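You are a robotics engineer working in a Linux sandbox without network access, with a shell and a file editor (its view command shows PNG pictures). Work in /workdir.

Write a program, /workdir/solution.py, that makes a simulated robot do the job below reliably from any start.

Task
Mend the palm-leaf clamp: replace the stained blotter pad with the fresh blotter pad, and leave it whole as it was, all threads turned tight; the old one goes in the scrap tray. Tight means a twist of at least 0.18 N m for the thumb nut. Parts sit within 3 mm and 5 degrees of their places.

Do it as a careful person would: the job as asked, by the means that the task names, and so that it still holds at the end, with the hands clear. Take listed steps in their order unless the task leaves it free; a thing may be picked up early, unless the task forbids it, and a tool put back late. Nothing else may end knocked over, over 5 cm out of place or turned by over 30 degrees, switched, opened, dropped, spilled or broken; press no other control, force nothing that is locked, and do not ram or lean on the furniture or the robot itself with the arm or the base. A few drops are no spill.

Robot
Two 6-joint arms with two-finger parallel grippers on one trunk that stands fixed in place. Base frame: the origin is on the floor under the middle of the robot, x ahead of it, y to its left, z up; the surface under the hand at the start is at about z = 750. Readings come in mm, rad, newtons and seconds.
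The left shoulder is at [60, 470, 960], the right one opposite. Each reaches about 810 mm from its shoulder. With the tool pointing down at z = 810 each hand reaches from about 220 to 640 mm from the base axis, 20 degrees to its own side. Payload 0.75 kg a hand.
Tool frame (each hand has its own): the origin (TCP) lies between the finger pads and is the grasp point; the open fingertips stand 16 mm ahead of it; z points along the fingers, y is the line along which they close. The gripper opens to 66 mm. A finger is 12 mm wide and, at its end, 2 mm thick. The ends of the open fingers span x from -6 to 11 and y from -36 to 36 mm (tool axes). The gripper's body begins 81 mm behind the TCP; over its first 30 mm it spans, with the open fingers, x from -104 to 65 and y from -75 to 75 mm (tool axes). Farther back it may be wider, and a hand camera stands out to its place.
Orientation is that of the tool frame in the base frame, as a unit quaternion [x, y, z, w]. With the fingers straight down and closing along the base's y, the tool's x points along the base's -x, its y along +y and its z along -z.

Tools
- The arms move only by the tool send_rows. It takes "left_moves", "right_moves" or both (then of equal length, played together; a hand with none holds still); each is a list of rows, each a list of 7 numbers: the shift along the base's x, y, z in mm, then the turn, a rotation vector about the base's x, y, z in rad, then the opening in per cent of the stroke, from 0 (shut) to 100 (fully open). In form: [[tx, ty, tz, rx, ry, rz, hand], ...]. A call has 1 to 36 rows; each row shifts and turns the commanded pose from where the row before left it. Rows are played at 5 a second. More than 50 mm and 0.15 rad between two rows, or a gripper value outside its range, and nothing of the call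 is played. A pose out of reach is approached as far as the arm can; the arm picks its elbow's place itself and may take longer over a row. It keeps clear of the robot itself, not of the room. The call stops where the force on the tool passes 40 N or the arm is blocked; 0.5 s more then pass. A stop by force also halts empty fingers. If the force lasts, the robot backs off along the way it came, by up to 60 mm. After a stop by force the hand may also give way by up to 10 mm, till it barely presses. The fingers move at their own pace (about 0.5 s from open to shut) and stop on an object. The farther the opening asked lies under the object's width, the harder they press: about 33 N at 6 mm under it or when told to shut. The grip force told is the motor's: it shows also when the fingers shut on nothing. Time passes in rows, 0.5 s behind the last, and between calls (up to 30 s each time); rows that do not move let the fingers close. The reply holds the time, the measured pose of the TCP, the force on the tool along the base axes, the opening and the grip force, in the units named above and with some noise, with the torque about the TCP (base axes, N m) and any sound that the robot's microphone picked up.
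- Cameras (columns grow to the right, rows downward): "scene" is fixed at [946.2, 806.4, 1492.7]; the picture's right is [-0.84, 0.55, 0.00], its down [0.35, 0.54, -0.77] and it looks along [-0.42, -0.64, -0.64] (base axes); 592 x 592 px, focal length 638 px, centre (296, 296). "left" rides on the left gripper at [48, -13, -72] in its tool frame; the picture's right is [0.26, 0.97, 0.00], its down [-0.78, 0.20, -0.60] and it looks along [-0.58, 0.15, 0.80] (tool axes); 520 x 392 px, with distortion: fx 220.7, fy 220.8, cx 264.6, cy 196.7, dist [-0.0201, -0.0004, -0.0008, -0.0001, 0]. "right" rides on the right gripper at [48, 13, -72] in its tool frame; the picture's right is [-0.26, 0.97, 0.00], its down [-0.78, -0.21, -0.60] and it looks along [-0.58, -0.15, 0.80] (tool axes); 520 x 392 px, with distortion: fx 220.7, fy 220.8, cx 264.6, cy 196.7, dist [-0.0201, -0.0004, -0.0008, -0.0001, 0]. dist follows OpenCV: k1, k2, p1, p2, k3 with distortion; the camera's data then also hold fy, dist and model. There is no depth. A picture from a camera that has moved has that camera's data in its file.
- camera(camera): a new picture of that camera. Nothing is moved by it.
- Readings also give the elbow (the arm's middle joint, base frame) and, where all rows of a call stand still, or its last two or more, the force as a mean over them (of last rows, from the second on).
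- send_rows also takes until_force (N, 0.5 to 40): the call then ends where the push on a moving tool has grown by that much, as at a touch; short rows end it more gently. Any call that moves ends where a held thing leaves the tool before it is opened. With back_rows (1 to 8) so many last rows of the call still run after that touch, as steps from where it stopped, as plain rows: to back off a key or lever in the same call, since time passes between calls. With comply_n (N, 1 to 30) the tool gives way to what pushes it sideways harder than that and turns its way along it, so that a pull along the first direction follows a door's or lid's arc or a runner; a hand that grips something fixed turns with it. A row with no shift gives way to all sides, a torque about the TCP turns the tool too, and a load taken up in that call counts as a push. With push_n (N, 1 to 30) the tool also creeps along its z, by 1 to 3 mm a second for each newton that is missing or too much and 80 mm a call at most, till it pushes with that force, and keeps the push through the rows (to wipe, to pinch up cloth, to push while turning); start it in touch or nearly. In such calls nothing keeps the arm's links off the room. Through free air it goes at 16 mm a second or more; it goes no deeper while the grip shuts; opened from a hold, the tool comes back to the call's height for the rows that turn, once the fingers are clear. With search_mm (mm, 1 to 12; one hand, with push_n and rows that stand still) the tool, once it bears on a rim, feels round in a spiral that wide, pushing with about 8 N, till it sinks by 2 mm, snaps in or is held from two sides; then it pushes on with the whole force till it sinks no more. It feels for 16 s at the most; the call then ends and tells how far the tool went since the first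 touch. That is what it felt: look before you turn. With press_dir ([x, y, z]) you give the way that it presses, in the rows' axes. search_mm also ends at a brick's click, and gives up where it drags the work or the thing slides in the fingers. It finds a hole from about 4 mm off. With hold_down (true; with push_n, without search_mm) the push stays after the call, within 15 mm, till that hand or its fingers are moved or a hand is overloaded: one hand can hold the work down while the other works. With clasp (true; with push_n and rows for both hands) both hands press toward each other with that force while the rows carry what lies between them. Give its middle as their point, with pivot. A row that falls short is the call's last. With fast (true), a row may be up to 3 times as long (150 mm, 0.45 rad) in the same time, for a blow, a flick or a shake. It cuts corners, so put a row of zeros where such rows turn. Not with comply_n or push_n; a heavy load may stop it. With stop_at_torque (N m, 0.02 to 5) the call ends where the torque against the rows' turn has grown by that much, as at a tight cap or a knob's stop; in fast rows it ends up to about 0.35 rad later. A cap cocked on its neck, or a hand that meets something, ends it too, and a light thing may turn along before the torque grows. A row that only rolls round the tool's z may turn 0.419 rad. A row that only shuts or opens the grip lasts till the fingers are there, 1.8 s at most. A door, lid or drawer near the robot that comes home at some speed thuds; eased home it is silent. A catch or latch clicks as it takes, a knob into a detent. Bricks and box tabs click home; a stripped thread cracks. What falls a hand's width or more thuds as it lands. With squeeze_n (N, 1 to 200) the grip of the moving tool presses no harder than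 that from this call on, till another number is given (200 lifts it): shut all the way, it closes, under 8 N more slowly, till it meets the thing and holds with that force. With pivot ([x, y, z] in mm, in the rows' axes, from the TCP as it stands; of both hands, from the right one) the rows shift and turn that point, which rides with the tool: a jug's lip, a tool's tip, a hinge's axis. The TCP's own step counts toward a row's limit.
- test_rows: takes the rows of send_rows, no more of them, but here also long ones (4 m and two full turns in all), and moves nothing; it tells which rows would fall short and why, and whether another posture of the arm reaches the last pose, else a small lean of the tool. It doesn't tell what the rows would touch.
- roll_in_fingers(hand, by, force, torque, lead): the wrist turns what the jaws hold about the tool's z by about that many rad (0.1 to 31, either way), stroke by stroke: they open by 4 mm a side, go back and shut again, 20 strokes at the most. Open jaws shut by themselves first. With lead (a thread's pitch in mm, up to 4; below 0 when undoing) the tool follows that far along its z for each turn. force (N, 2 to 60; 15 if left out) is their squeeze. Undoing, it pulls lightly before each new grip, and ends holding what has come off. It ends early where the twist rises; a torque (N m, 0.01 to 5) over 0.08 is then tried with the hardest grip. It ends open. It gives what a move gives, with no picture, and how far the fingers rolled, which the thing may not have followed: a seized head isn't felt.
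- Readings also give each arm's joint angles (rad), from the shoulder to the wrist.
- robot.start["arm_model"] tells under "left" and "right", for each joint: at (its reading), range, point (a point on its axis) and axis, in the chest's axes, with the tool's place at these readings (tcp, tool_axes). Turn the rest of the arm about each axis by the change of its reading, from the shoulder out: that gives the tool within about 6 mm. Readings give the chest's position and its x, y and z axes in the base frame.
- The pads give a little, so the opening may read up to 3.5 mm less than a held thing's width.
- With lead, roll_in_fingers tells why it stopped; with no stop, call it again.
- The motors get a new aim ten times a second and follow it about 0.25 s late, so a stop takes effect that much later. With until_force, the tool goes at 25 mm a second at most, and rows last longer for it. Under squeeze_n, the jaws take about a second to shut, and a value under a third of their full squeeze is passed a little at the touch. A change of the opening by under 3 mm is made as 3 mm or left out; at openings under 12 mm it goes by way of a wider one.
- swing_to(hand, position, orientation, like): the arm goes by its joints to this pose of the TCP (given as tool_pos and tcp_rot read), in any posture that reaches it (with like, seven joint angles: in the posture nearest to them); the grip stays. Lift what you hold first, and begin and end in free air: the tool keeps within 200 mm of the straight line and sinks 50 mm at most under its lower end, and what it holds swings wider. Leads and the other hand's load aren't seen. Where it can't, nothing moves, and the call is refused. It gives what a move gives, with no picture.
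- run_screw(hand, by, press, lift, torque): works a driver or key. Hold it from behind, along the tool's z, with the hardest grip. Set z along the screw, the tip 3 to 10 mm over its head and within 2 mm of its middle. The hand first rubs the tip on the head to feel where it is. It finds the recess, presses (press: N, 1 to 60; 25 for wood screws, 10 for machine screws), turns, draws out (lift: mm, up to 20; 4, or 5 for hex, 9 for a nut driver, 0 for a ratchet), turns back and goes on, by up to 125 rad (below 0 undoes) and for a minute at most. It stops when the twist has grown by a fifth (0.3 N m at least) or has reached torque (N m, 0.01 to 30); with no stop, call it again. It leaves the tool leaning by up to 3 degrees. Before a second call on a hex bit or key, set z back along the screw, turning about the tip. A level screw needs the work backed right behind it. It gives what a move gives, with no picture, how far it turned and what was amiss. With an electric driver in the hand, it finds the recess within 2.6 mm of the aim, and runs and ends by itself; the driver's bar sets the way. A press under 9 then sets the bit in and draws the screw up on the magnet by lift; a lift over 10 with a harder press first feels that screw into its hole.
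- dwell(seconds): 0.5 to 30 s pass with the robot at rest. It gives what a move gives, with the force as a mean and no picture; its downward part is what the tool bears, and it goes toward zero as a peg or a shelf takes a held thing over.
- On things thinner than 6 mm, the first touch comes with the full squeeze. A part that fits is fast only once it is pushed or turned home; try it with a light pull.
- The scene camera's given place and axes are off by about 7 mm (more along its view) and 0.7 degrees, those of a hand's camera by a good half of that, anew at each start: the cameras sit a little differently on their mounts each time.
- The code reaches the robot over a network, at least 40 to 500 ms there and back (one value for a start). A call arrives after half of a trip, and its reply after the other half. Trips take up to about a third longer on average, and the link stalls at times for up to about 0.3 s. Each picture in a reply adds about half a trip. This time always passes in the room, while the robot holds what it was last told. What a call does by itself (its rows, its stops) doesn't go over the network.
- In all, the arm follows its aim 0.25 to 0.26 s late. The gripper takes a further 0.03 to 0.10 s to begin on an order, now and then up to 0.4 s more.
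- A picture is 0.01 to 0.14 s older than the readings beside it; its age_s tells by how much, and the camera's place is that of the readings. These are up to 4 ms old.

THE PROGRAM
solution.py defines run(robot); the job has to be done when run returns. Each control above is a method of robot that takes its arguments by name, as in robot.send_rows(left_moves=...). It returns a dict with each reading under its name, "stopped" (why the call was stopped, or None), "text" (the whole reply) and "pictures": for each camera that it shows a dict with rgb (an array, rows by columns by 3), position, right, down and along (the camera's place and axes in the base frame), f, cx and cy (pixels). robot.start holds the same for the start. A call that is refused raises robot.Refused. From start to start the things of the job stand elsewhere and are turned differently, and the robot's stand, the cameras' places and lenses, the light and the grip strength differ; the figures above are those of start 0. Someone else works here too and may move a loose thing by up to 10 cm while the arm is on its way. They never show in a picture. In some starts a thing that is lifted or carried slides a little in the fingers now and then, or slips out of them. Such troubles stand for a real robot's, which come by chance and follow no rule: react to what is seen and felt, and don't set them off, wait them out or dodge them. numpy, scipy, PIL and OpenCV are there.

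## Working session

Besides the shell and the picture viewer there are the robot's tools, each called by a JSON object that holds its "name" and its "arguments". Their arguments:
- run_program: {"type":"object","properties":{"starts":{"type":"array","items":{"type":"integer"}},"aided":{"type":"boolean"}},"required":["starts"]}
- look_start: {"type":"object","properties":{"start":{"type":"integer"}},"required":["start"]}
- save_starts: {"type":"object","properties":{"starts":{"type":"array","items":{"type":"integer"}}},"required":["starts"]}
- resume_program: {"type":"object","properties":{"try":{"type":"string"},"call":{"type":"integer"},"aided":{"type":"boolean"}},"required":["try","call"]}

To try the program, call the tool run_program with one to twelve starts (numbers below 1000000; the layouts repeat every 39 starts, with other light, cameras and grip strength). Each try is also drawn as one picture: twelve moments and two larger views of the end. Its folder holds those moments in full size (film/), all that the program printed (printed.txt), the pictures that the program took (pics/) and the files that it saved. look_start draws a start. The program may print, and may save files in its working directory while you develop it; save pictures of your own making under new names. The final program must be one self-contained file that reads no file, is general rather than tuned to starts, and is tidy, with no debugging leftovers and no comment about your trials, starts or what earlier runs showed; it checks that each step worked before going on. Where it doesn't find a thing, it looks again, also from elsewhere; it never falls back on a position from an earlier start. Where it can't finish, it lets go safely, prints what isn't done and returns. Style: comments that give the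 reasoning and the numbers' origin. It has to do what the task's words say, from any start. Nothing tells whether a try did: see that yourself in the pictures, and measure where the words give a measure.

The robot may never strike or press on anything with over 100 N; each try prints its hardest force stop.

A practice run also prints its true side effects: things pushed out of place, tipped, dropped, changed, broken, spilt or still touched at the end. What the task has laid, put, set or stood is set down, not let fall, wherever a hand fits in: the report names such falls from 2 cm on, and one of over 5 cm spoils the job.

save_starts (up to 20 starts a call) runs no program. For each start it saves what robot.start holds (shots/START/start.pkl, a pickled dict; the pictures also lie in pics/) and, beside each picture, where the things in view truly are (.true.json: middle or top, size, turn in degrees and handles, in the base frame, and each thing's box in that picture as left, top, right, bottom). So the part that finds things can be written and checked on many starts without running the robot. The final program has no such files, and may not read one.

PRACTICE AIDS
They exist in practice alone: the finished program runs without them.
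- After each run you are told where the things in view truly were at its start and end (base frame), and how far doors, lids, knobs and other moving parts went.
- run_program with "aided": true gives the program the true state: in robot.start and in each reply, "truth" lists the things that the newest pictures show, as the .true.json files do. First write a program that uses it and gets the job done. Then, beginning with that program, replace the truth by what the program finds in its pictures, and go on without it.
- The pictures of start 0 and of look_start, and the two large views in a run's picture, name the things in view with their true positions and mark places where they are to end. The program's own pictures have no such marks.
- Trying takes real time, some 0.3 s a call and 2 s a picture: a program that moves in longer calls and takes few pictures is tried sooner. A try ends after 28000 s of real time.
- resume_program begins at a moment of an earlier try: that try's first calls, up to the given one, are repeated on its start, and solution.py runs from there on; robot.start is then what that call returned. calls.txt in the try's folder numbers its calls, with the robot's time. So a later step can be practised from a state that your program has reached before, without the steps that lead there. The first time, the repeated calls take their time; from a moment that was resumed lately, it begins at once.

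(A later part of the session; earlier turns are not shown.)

View /workdir/v/a.png

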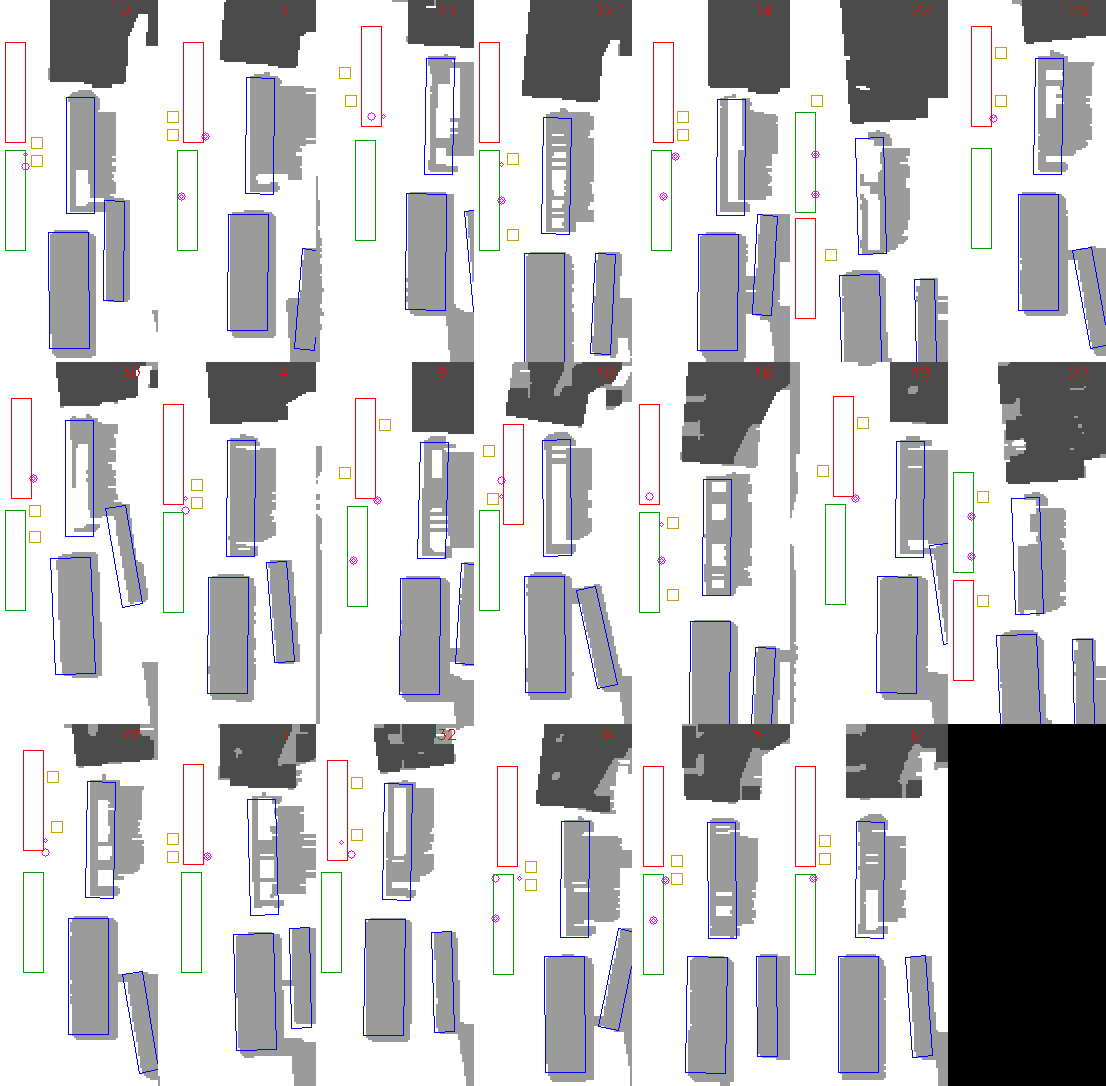

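```bash
cd /workdir && wc -l dev/p*.py dev/hooks.py && cat dev/p4_job.py
```

```text
   126 dev/p1_geo.py
   510 dev/p2_vis.py
   408 dev/p3_arm.py
   796 dev/p4_job.py
    13 dev/pics.py
     9 dev/plot.py
    17 dev/pp.py
   136 dev/hooks.py
  2015 total

# ---------------------------------------------------------------- the job

# Where a hand looks round from (x, y toward its own side, lean); high enough to pass over the leaflet.
LOOKOUTS = [(330, 130, 0.26), (230, 60, 0.0), (230, 280, 0.0), (420, 200, 0.26), (340, 300, 0.26), (330, 20, 0.26)]
LOOKOUT_HEIGHT = TABLE + 290
# The table in front of the robot, as a grid on which free room is sought.
GRID_X, GRID_Y = np.arange(205, 600, 5.0), np.arange(-450, 455, 5.0)
NUT_DEPTH = 11.0        # a nut is turned about the point this far ahead of the TCP, 5 mm under its top
# A post's chamfer catches what is within 1.8 mm, and its shoulder, 9 mm further down, lets pass what is
# within 1 mm.  After three straight tries, aims 1.1 mm to each side are tried.
AIMS = [(0, 0)] * 3 + [(1.1 * np.cos(a), 1.1 * np.sin(a)) for a in 2 * np.pi / 3 * np.array([0, 1, 2, 0.5, 1.5, 2.5])]
# Ways to take a plate, best first: how far short of its middle, the greatest lean and the greatest reach.
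# From 20 mm the camera sees both holes; nearer the end the hand reaches farther, or gets past a neighbour.
GRASPS = [(20, 0, 588), (20, 0.3, 580), (40, 0.5, 580), (-15, 0.3, 580), (60, 0.6, 585), (-50, 0.3, 580), (85, 0.7, 592)]
# Ways to take a loose nut, best first: the share of the arm's own heading, and the lean.
NUT_GRASPS = [(1, 0.0), (0, 0.0), (0.5, 0.0), (0, 0.25), (0.5, 0.25), (1, 0.25), (1.5, 0.0), (0, 0.45), (2, 0.0)]
LEANS = (-0.55, 0.8)    # beyond these the hand's back or its camera would come within 20 mm of the table
TIGHT = 0.25            # N m: the 0.18 asked for and twice the noise of 0.03; the fingers slip at about 0.35
TIGHT_ENOUGH = 0.21     # N m, where they slip sooner
SEAT_STIFFNESS = 0.28   # N m for each rad that a seated nut is turned on
WRIST_FRICTION = 0.08   # N m, till it has been measured
TRIES = 6               # of each step


class Job:
    def __init__(self, robot):
        self.robot = robot
        self.mishaps = (Mishap, robot.Refused, ValueError)      # the last from a fit without a solution
        self.arms = [Arm(robot, "left"), Arm(robot, "right")]
        self.stained = Plate("stained pad", "green", 50, 10)
        self.fresh = Plate("fresh pad", "white", 50, 10)
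        below = [Plate("bottom pad", "white", 50, 10), Plate("dark bundle", "wood", 50, 13)]
        above = [Plate("pale bundle", "yellow", 50, 13), Plate("top pad", "white", 50, 10),
                 Plate("board", "red", 54, 16)]
        self.nuts = [Nut("left nut", POST_AT), Nut("right nut", -POST_AT)]
        for a, b in (self.nuts, (self.fresh, above[1])):
            a.twin, b.twin = b, a
        self.clamp = Clamp(below + [self.stained] + above, list(self.nuts))
        self.tray = Tray("scrap tray", "blue", *TRAY)
        self.loose = [self.fresh]       # the parts that lie about
        self.pile = []                  # those of them that lie on each other, from the table up
        self.lost = None                # a thing that isn't where it was
        self.blocked = None             # the grid, with 1 where the table isn't bare
        self.leaflet = None             # the same, with 1 only where the tall leaflet stands
        self.origin = None              # where the clamp stood, and how the arm stood that saw it there
        self.lanes = []                 # boxes round where the plates will be laid
        self.shunned = []               # places where something went wrong with a load
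        self.active = self.arms[0]      # the arm that is out over the table
        self.worker = None              # the arm that handles the plates at the clamp
        self.steps = [("find the clamp, the tray and the fresh pad", self.survey)]
        self.steps += [(f"take the {nut.name} off", self.take_nut_off, nut) for nut in self.nuts]
        self.steps += [(f"take the {plate.name} off", self.pile_up, plate) for plate in above[::-1]]
        self.steps += [("put the stained pad into the scrap tray", self.scrap, self.stained)]
        self.steps += [(f"put the {plate.name} on", self.put_plate_on, plate) for plate in [self.fresh] + above]
        self.steps += [(f"screw the {nut.name} tight", self.put_nut_on, nut) for nut in self.nuts]
        self.steps += [("set the clamp straight and look it over", self.finish)]

    # ---- getting about

    def nearest(self, point):
        """The arm whose shoulder is nearer; the left if it is a near thing."""
        return self.arms[0] if point[1] > -12 else self.arms[1]

    def other(self, arm):
        return self.arms[arm is self.arms[0]]

    def park(self, arm):
        self.travel(arm, hand_pose((230, 330 * arm.side, TABLE + 240), arm.heading / 2))

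    def clearance(self, arm, T):
        """The height of the TCP at which hand and load, placed as in T, pass 15 mm over all that is known."""
        points, hand = apply(T, [(x, y, TIP + 4) for x in (-50, 50) for y in (-55, 55)]), apply(T, HAND)
        points[:, 2] = T[2, 3] - TIP - 4
        if arm.held:
            points = np.vstack([points, apply(T @ arm.hold, arm.held.corners())])
        low, high = points.min(0) - 15, points.max(0) + 15
        lift = TABLE + NUT_HEIGHT - low[2]
        for thing in [self.clamp, self.tray] + self.loose:
            if thing.pose is not None:
                box = apply(thing.pose, thing.corners())
                if np.all(box.min(0)[:2] < high[:2]) and np.all(box.max(0)[:2] > low[:2]):
                    lift = max(lift, box[:, 2].max() - low[2])
                over = np.all((hand > box.min(0) - 15)[:, :2] & (hand < box.max(0) + 15)[:, :2], 1)     # where it leans
                lift = np.max(box[:, 2].max() + 15 - hand[over, 2], initial=lift)
        return T[2, 3] + lift

    def travel(self, arm, T):
        """Go round by the corner nearest to the robot and farthest from the leaflet, which stands
        to the clamp's left.  A load is carried low, so that it wouldn't fall far.  Only one arm
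        is out at a time; the other waits high up on its own side."""
        if self.active is not arm:
            self.park(self.active)
        self.active = arm
        A = arm.tool()
        route = np.array([A[:2, 3], np.minimum(A[:2, 3], T[:2, 3]), T[:2, 3]])
        marks = np.r_[0, np.cumsum(np.linalg.norm(np.diff(route, axis=0), axis=1) + 1e-6)]
        # A half turn of the hand has to go by way of the middle of the wrist's range.
        halfway = between(A, T, 0.5) if apart(A, T)[1] < 2.5 else hand_pose(A[:3, 3], arm.heading)
        poses = []
        for share in np.linspace(0, 1, int(marks[-1] / 25) + 3):
            poses.append(between(A, halfway, 2 * share) if share < 0.5 else between(halfway, T, 2 * share - 1))
            poses[-1][:2, 3] = [np.interp(share * marks[-1], marks, route[:, k]) for k in (0, 1)]
        needed = [self.clearance(arm, P) for P in poses]
        for k, P in enumerate(poses):
            P[2, 3] = max(needed[max(k - 2, 0):k + 3]) if arm.held else max(*needed, A[2, 3], T[2, 3])
        poses[0][2, 3] = max(poses[0][2, 3], A[2, 3])
        if arm.adrift:
            arm.move(raised(poses[0], 10))
            arm.swing(raised(poses[0], 10))
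        arm.move(*poses, T)

    def lookout(self, arm, x, y, lean):
        self.travel(arm, hand_pose((x, y * arm.side, LOOKOUT_HEIGHT), 0.0, lean))
        return arm.view()

    # ---- finding things

    def search(self, thing, arms):
        """Look for the thing from one lookout after the other, beginning near where it was."""
        for arm in arms:
            spots = LOOKOUTS
            if thing.pose is not None:
                spots = sorted(spots, key=lambda s: np.hypot(s[0] + 400 * s[2] - thing.pose[0, 3],
                                                             s[1] * arm.side - thing.pose[1, 3]))
            for x, y, lean in spots:
                view = self.lookout(arm, x, y, lean)
                if arm.locate(thing, 250, np.pi / 2, view=view, around=(x + 50 + 300 * lean, y * arm.side)):
                    return
        raise Failure(f"the {thing.name} can't be found")

    def calibrate(self, arm):
        """Views of the clamp from different sides tell the errors of all the arm's joints."""
        for k, (back, aside, height, heading) in enumerate([(60, 30, 210, 0.0), (70, 70, 170, 0.7), (0, 60, 165, 1.0)]):
            point = self.clamp.pose[:3, 3] + (-back, min(aside, 30) if arm.side > 0 else -aside - 30, height)
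            self.travel(arm, hand_pose(point, heading * arm.heading))
            arm.locate(self.clamp, 60, 0.2, still=k > 0)

    def survey(self):
        for arm in self.arms:
            views = [arm.view(arm.robot.start["pictures"][arm.name])]
            for share in (0.6, 0.3, 0.0):       # each turn gives the fingers another background
                arm.swing(hand_pose((260, 250 * arm.side, LOOKOUT_HEIGHT), share * arm.heading, 0.1))
                views.append(arm.view())
            arm.mount = find_mount(views, arm.given_mount)
        self.search(self.clamp, self.arms)
        self.worker = self.nearest(self.clamp.pose[:3, 3])
        self.calibrate(self.worker)
        self.origin = self.clamp.pose, self.worker.tool(), self.worker.error
        views = [(self.worker, self.lookout(self.worker, *spot)) for spot in LOOKOUTS[:3]]
        helper = self.other(self.worker)
        for spot in (LOOKOUTS[5], LOOKOUTS[1], LOOKOUTS[0]):
            views.append((helper, self.lookout(helper, *spot)))
            helper.locate(self.clamp, 80, 0.25, still=True, view=views[-1][1])
        self.clamp.pose = self.origin[0]
        self.clamp.place_parts()
        for thing in (self.tray, self.fresh):
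            self.search(thing, self.arms[::-1])
        bare = np.max([view.from_above("wood", arm.camera(view), GRID_X, GRID_Y, TABLE) for arm, view in views], 0)
        self.blocked = cv2.morphologyEx((bare <= 0).astype("f4"), cv2.MORPH_OPEN, np.ones((2, 2)))     # knots and glints
        # The leaflet is what lies beyond the bare strip in front, past the clamp's left end.
        beyond = (GRID_Y[:, None] > self.clamp.pose[1, 3] + BED[0] / 2 + 15) & (np.cumsum(self.blocked == 0, 1) > 6)
        self.leaflet = cv2.morphologyEx(self.blocked * beyond, cv2.MORPH_OPEN, np.ones((7, 7)))
        self.lanes = self.lane(self.passing_spot(self.stained))
        self.lanes += self.lane(self.pile_spot(self.stained))

    def free_spot(self, thing, wish, arms, reserved=()):
        """Room for the thing and the fingers: nearest to the wish (from the clamp's middle), in easy reach
        of these arms, and where the gripper's body (75 mm) clears the robot's stand and a nut on the clamp
        (14 mm).  What is better avoided, such as the reserved boxes, has a price in mm of way."""
        x, y = np.meshgrid(GRID_X, GRID_Y)
        half = np.array([thing.width, thing.length]) / 2
        wish = self.clamp.pose[:2, 3] + wish
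        cost = np.hypot(x - wish[0], y - wish[1])
        # The hand's side passes over 10 mm of the leaflet's sloping front; at a nut it may lean toward it.
        hand = (65, 105 if isinstance(thing, Plate) else 150)
        for grid, size, price in ((self.blocked, half + (20, 12), 3e4), (self.leaflet, hand, 4e3)):
            cost += price * cv2.blur(grid, tuple(2 * (np.array(size) // 5).astype(int) + 1), borderType=cv2.BORDER_REPLICATE)
        boxes = list(reserved) + [(point[None], (20, 20), 100) for point in self.shunned]
        for other in self.loose + [self.tray]:
            if other is not thing:
                box = apply(other.pose, other.corners())[:, :2]
                beside = 22 if isinstance(thing, Plate) and not isinstance(other, Nut) else 6
                boxes += [(box, (3, 3), np.inf), (box, (beside, 16), 1500)]
        for box, margin, price in boxes:
            low, high = box.min(0) - half - margin, box.max(0) + half + margin
            cost[(x > low[0]) & (x < high[0]) & (y > low[1]) & (y < high[1])] += price
        cost[(x > self.clamp.pose[0, 3] - 97) | (x < STAND[0] + 80)] = np.inf
        for arm in arms:
            reach = np.hypot(x - arm.shoulder[0], y - arm.shoulder[1])
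            cost[(reach > EASY_REACH - 15) | (reach < LEAST_REACH + thing.length / 10)] = np.inf
        best = np.unravel_index(cost.argmin(), cost.shape)
        if cost[best] > 6000:
            raise Failure(f"there is no room on the table for the {thing.name}")
        return flat(x[best], y[best], TABLE, np.pi / 2)

    @staticmethod
    def lane(P):
        """What to reserve for a plate at P: its own room, and that of the fingers at its middle."""
        return [(P[None, :2, 3], (35, 140), 3000), (P[None, :2, 3], (51, 45), 150)]

    def passing_spot(self, plate):
        """Where both arms reach."""
        return self.free_spot(plate, (-170, -45 * self.worker.side - self.clamp.pose[1, 3]), self.arms)

    def pile_spot(self, plate):
        return self.free_spot(plate, (-170, 100 * self.worker.side), [self.worker], self.lanes[:2])

    def nut_spot(self, arm, nut):
        """In reach of the arm that will put it on, out of the lanes, and if it can be, not where a plate
        would land that slipped on its way from the posts."""
        owner = self.nearest(self.clamp.at(nut.post, 0, 0)[:3, 3])
        landing = self.clamp.pose[None, :2, 3], (120, 130), 130
        return self.free_spot(nut, (-110, 110 * owner.side), [arm, owner], self.lanes + [landing])

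    def tipping_spot(self, arm, nut):
        """Where the hand has room to lean fully either way."""
        for aside in (0, 30, -30, 60, -60, 100, 150):
            for back in (140, 170, 115, 200):
                spot = self.free_spot(nut, (-back, aside * arm.side), [arm])
                if all(self.has_room(arm, self.nut_grasp(spot, arm.heading, lean), nut, 10) for lean in LEANS):
                    return spot
        raise Mishap(f"there is no room to tip the {nut.name} up")

    def has_room(self, arm, G, thing, spare=0):
        """Whether the open hand can get to G, and there is clear of all but the thing, with so much to
        spare at its sides.  The last 4 mm of the fingers may come close to what the thing lies on."""
        points = apply(G, HAND + spare * np.sign(HAND) * (1, 1, 0))[HAND[:, 2] < TIP - 4]
        others = [other for other in [self.clamp, self.tray] + self.loose if other is not thing]
        rows = np.searchsorted(GRID_Y[:-1], points[:, 1] - 10)
        columns = np.searchsorted(GRID_X[:-1], points[:, 0] - 0.35 * (points[:, 2] - TABLE))
        return (points[:, 2].min() > TABLE - 2 and not np.all(points[:, ::2] < STAND, 1).any()
                and not self.leaflet[rows, columns].any() and not any(other.meets(points).any() for other in others)
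                and arm.reaches(G))

    def see(self, arm, thing):
        """Look at a thing from where the hand stands; someone may have moved it by 100 mm."""
< truncated lines 248-479 >
...T about the axis of a nut at P."""
        count = int(abs(angle) / (0.4 if upright(T) else 0.13)) + 1
        arm.sweep([turned(T, P[:3, 3], a) for a in np.linspace(0, angle, count + 1)])

    def grip_nut(self, arm, nut, heading, lean):
        """With the open fingers beside the nut: a grip off its axis would drag the clamp about."""
        for _ in range(7):
            self.see(arm, nut)
            G = self.nut_grasp(nut.pose, heading, lean)
            aside, above = arm.miss(G)
            if aside < 1.3 and abs(above) < 2.8:
                return arm.grip(nut)
            if aside > 9:
                break
            arm.come_down(G)
        raise Mishap(f"the fingers don't come to rest beside the {nut.name}")

    def approach_nut(self, arm, nut, heading, lean):
        def hover():
            return raised(self.nut_grasp(nut.pose, heading, lean), 6)

        self.close_in(arm, nut, hover, 1.5)
        arm.come_down(hover(), 6)
        self.grip_nut(arm, nut, heading, lean)

    def stroke(self, arm, nut, start, end, lean):
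        """Turn the gripped nut from one heading to the other."""
        self.turn(arm, self.nut_grasp(nut.pose, start, lean), nut.pose, end - start)
        if not arm.grips(nut):
            raise Mishap(f"the fingers have slid off the {nut.name}")
        nut.turns += (end - start) / (2 * np.pi)
        nut.rest = self.clamp.nut_height(nut)

    def new_grip(self, arm, nut, start, end, lean):
        """Open, turn back from the end of a stroke to its start, and grip again."""
        arm.fingers(nut.width + 22)
        self.turn(arm, self.nut_grasp(nut.pose, end, lean), nut.pose, start - end)
        self.grip_nut(arm, nut, start, lean)

    def comes_off(self, arm):
        """Pull ever harder, by some 4 N a step: the soft arm rises only if no thread holds the nut."""
        before = arm.tool()
        for lead in np.arange(3, 20, 2):
            arm.move(raised(before, lead), touch=True)
            if arm.miss(before)[1] > 3.5:
                return True
            if arm.push() < -HELD_FAST:
                break
        arm.move(before, touch=True)
        arm.relax()
        return False

    def unscrew(self, arm, nut):
        """Turns beyond the thread's end do no harm, but a pull on a fast nut drags the clamp."""
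        low, high, lean = self.turning(arm, nut)
        self.clamp.place_parts()
        self.approach_nut(arm, nut, low, lean)
        due = max(THREAD_TURNS, nut.turns) + 0.49
        for _ in range(int((THREAD_TURNS + 4) * 2 * np.pi / (high - low))):
            self.stroke(arm, nut, low, high, lean)
            if nut.turns > due:
                before = arm.tool()
                if self.comes_off(arm):
                    nut.pose = arm.tool() @ inverse(before) @ nut.pose
                    return self.lift(arm, nut)
                due = nut.turns + 0.99
            self.new_grip(arm, nut, low, high, lean)
        raise Mishap(f"the {nut.name} doesn't come off")

    def take_nut(self, arm, nut, lean=None):
        """Take a loose nut, with this lean if one is given, from whichever side has room.  One that has
        toppled is taken across its axis, with the lean from which the hand can tip it up farthest."""
        ways = [(share * arm.heading, slant if lean is None else lean) for share, slant in NUT_GRASPS]
        axis = nut.pose[:3, 2]
        if axis[2] < 0.95:
            toward = np.arctan2(axis[1], axis[0]) if axis[2] > -0.95 else arm.heading
            half_turns = np.round((arm.heading - toward) / np.pi)
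            tip = np.arccos(axis[2]) * (-1) ** half_turns
            best = np.clip(np.mean(LEANS) - tip / 2, *LEANS)
            slants = sorted(np.r_[best, -0.3, 0.0, 0.25, 0.45], key=lambda slant: abs(slant - best))
            ways = [(toward + np.pi * half_turns, slant) for slant in slants] + ways
        for way in ways:
            if self.has_room(arm, self.nut_grasp(nut.pose, *way), nut):
                self.approach_nut(arm, nut, *way)
                return self.lift(arm, nut)
        self.lost = nut         # so it is looked at anew, and moved to a better place
        raise Mishap(f"the hand can't get at the {nut.name}")

    def stand_up(self, nut):
        """Bring a fallen nut upright onto a free spot.  Tipped to within 39 degrees, it drops onto its
        collar; from upside down that takes two goes, by way of its rim."""
        for _ in range(6):
            arm, stood = self.nearest(nut.pose[:3, 3]), nut.pose[2, 2] > 0.95
            self.take_nut(arm, nut)
            self.put_aside(arm)
            if arm.locate(nut, 30) and stood and nut.pose[2, 2] > 0.95:
                nut.askew, nut.rest, nut.pose = False, TABLE, flat(*nut.pose[:2, 3], TABLE, 0.0)
                return
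        raise Mishap(f"the {nut.name} doesn't stand up")

    def start_thread(self, arm, nut):
        """Take the nut to its post, press it on lightly and turn it, till a pull shows that the thread has it."""
        low, high, lean = self.turning(arm, nut)

        def over_post():
            return self.nut_grasp(self.clamp.at(nut.post, 0, POST_TOP + 5), high, lean)

        error = self.sight_posts(arm, over_post)
        self.take_nut(arm, nut, lean)
        arm.error = error
        for offset in AIMS:
            self.travel(arm, raised(over_post(), 15))
            if not arm.check_hold():
                raise Mishap(f"the {nut.name} isn't made out in the fingers")
            P = self.clamp.at(nut.post + offset[0], offset[1], POST_TOP + 5)
            T = pose(p=(P - over_post() @ arm.hold)[:3, 3]) @ over_post()
            arm.aim(T, 0.9)
            arm.come_down(T, 8.5, touch=True)
            self.turn(arm, raised(T, -8.5), P, low - high)
            if not self.comes_off(arm):
                break
        else:
            raise Mishap(f"the {nut.name} doesn't take its thread")
        arm.held = None
        nut.turns = THREAD_TURNS - (high - low) / (2 * np.pi)
        self.clamp.nuts.append(nut)
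        self.clamp.place_parts()
        self.new_grip(arm, nut, high, low, lean)

    def tighten(self, arm, nut):
        """Run the gripped nut down by quarter turns.  What the wrist reads while it runs freely is
        friction; what it reads beyond that is the twist, which is brought up in ever shorter steps
        till two readings agree, or till it grows no more because the fingers slip."""
        low, high, lean = self.turning(arm, nut)
        readings, most = [], 0.0
        for _ in range(int((THREAD_TURNS + 3) * 2 * np.pi / (high - low))):
            heading, twists = high, [0.0, 0.0]
            while heading > low + 1e-3:
                step = (TIGHT - most) / SEAT_STIFFNESS * (2 if nut.turns > 0.7 else 1)
                step = min(np.clip(step, 0.15, np.pi / 2), heading - low)
                self.stroke(arm, nut, heading, heading - step, lean)
                heading -= step
                readings.append(arm.torque())
                twists.append(readings[-1] - (np.median(readings[:12]) if len(readings) > 8 else WRIST_FRICTION))
                most = max(*twists[-2:], 0.7 * most)
                if min(twists[-2:]) > TIGHT or TIGHT_ENOUGH < twists[-3] > twists[-1] - 0.015:
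                    return
            self.new_grip(arm, nut, high, low, lean)
        raise Mishap(f"the {nut.name} doesn't get tight")

    # ---- the steps; each begins with empty hands and goes on from wherever a mishap has left things

    def take_nut_off(self, nut):
        if nut in self.clamp.nuts:
            arm = self.nearest(nut.pose[:3, 3])
            self.unscrew(arm, nut)
            self.put_aside(arm)
        elif nut.askew:
            self.stand_up(nut)

    def pile_up(self, plate):
        self.bring_near(self.worker, plate)
        self.take_plate(self.worker, plate)
        top = self.pile[-1] if self.pile else None
        self.set_down(self.worker, raised(top.pose, top.height) if top else self.pile_spot(plate))
        self.pile.append(plate)

    def in_tray(self, plate):
        corners = apply(inverse(self.tray.pose) @ plate.pose, plate.corners())
        return np.all(np.abs(corners) < (TRAY[0] / 2, TRAY[1] / 2, TRAY[2]))

    def scrap(self, plate):
        if not self.in_tray(plate):
            arm = self.nearest(self.tray.pose[:3, 3])
            self.bring_near(arm, plate)
            self.take_plate(arm, plate)
            self.set_down(arm, pose(p=(0, 0, TRAY_FLOOR)), self.tray)
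        if not self.in_tray(plate):
            raise Mishap(f"the {plate.name} doesn't lie in the tray")

    def put_plate_on(self, plate):
        arm = self.worker
        if plate not in self.clamp.plates:
            self.bring_near(arm, plate)
            error = self.sight_posts(arm, lambda: self.plate_grasp(arm, plate, self.clamp.at(0, 0, POST_TOP + 5)))
            self.take_plate(arm, plate)
            arm.error = error
            self.put_on_posts(arm, plate)

    def put_nut_on(self, nut):
        arm = self.nearest(self.clamp.at(nut.post, 0, 0)[:3, 3])
        if nut.askew or nut.turns >= THREAD_TURNS:      # it may have fallen, even onto its post
            self.take_nut_off(nut)
        if nut in self.clamp.nuts:
            self.approach_nut(arm, nut, *self.turning(arm, nut)[1:])
        else:
            self.start_thread(arm, nut)
        self.tighten(arm, nut)
        arm.release(nut)
        nut.turns = 0.0
        self.see(arm, nut)
        if nut.pose[2, 3] > self.clamp.nut_height(nut) + 2.5:
            nut.turns = (nut.pose[2, 3] - self.clamp.nut_height(nut)) / PITCH
            self.take_nut_off(nut)
            raise Mishap(f"the {nut.name} jammed before it was down")
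        arm.withdraw()

    def finish(self):
        """Turning the nuts makes the clamp creep over the table.  Seen from the same pose as at first, that
        shows to half a mm.  It is drawn back one end at a time, which takes too little force to tip it."""
        origin, station, error = self.origin
        for count in range(5, -1, -1):
            self.travel(self.worker, station)
            self.worker.error = error
            self.see(self.worker, self.clamp)
            self.clamp.place_parts()
            shifts = {nut: apply(origin - self.clamp.pose, (nut.post, 0, 0)) * (1, 1, 0) for nut in self.nuts}
            nut = max(shifts, key=lambda nut: np.linalg.norm(shifts[nut]))
            if np.linalg.norm(shifts[nut]) < 2.0 or not count:
                break
            arm = self.nearest(nut.pose[:3, 3])
            self.approach_nut(arm, nut, *self.turning(arm, nut)[1:])
            arm.slide(shifts[nut])
            arm.release(nut)
            arm.withdraw()
        self.park(self.active)

    # ---- mishaps

    def look_round(self, things):
        """Look for the things round where they were: from where the hand is, and then from two sides
        of the first one.  Gives those that aren't seen."""
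        arm, (x, y) = self.active, things[0].pose[:2, 3]
        x = np.clip(x - 60, STAND[0] + 70, self.clamp.pose[0, 3] - 110)
        for station in (None, (70 * arm.side, arm.heading), (0, 0.0)):
            if things and station:
                self.travel(arm, hand_pose((x, y + station[0], TABLE + 200), station[1]))
            things = [thing for thing in things if not arm.locate(thing, 130, np.pi / 2 if thing.askew else 0.3)]
        return things

    def find_again(self, thing):
        """A part that has fallen onto its posts is left there.  Elsewhere it may have pushed others about;
        one that it hides is looked for when its turn comes."""
        if isinstance(thing, (Plate, Nut)):
            self.strike_off(thing)
            thing.askew = True
        self.lost = thing
        if self.look_round([thing]):
            arm = self.nearest(thing.pose[:3, 3])
            self.search(thing, [arm, self.other(arm)])
        self.lost = None
        P = inverse(self.clamp.pose) @ thing.pose
        if isinstance(thing, Nut) and P[2, 2] > 0.97 and np.hypot(P[0, 3] - thing.post, P[1, 3]) < 7:
            thing.askew = False
            self.clamp.nuts.append(thing)
        elif isinstance(thing, Plate) and P[2, 2] > 0.999 and np.all(np.abs(P[:3, 3] - self.clamp.top() * UP) < (9, 9, 5)):
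            thing.askew = False
            self.clamp.plates.append(thing)
        elif thing.askew:
            others = [other for other in self.nuts + self.pile[-1:] if other in self.loose
                      and np.all(np.abs(other.middle() - thing.middle())[:2] < (120, (thing.length + other.length) / 2 + 60))]
            self.loose.append(thing)
            for other in others and self.look_round(others):
                if isinstance(other, Nut):
                    other.askew = True
                    self.look_round([other])
        self.clamp.place_parts()

    def empty_hands(self):
        arm = self.active
        arm.fingers(arm.opening)        # gives the fingers time to shut on nothing
        if arm.held and arm.grips(arm.held):
            self.shunned.append(arm.held_pose()[:2, 3])
            arm.rise(30, 5.0, touch=True)
            self.put_aside(arm)
        else:
            if arm.held:
                arm.held.pose, self.lost, arm.held = arm.held_pose(), arm.held, None
            arm.fingers(STROKE)
            arm.rise(60)

    def recover(self):
        """Get back to empty hands, with every thing's place known."""
        lost = self.lost
        if lost and self.active.held:       # the mark that a load was bound for
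            self.lost = None
        self.empty_hands()
        for thing in {self.lost, lost} - {None}:
            self.find_again(thing)

    def give_up(self):
        """Put down what is held, on a free spot or else where the hand stands, and take the hand away."""
        arm = self.active
        for way_out in (self.empty_hands, lambda: arm.held and self.lower(arm), lambda: self.park(arm)):
            try:
                way_out()
            except (Failure, *self.mishaps) as trouble:
                print(f"On the way out: {trouble}.")

    @staticmethod
    def lower(arm):
        while arm.held_pose()[2, 3] > TABLE + 3 and arm.push() < BLOCKED:
            arm.rise(-8, touch=True)
        arm.release(arm.held)
        arm.withdraw()

    def attempt(self, step, *things):
        for count in range(TRIES):
            try:
                if count:
                    self.recover()
                return step(*things)
            except self.mishaps as mishap:
                print(f"Trying again: {mishap}.")
        raise Failure(f"{TRIES} tries weren't enough")

    def work(self):
        try:
            while self.steps:
                self.attempt(*self.steps[0][1:])
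                self.steps.pop(0)
        except Failure as failure:
            print(f"Giving up: {failure}.  Not done: " + "; ".join(step[0] for step in self.steps) + ".")
            self.give_up()


def run(robot):
    Job(robot).work()
```

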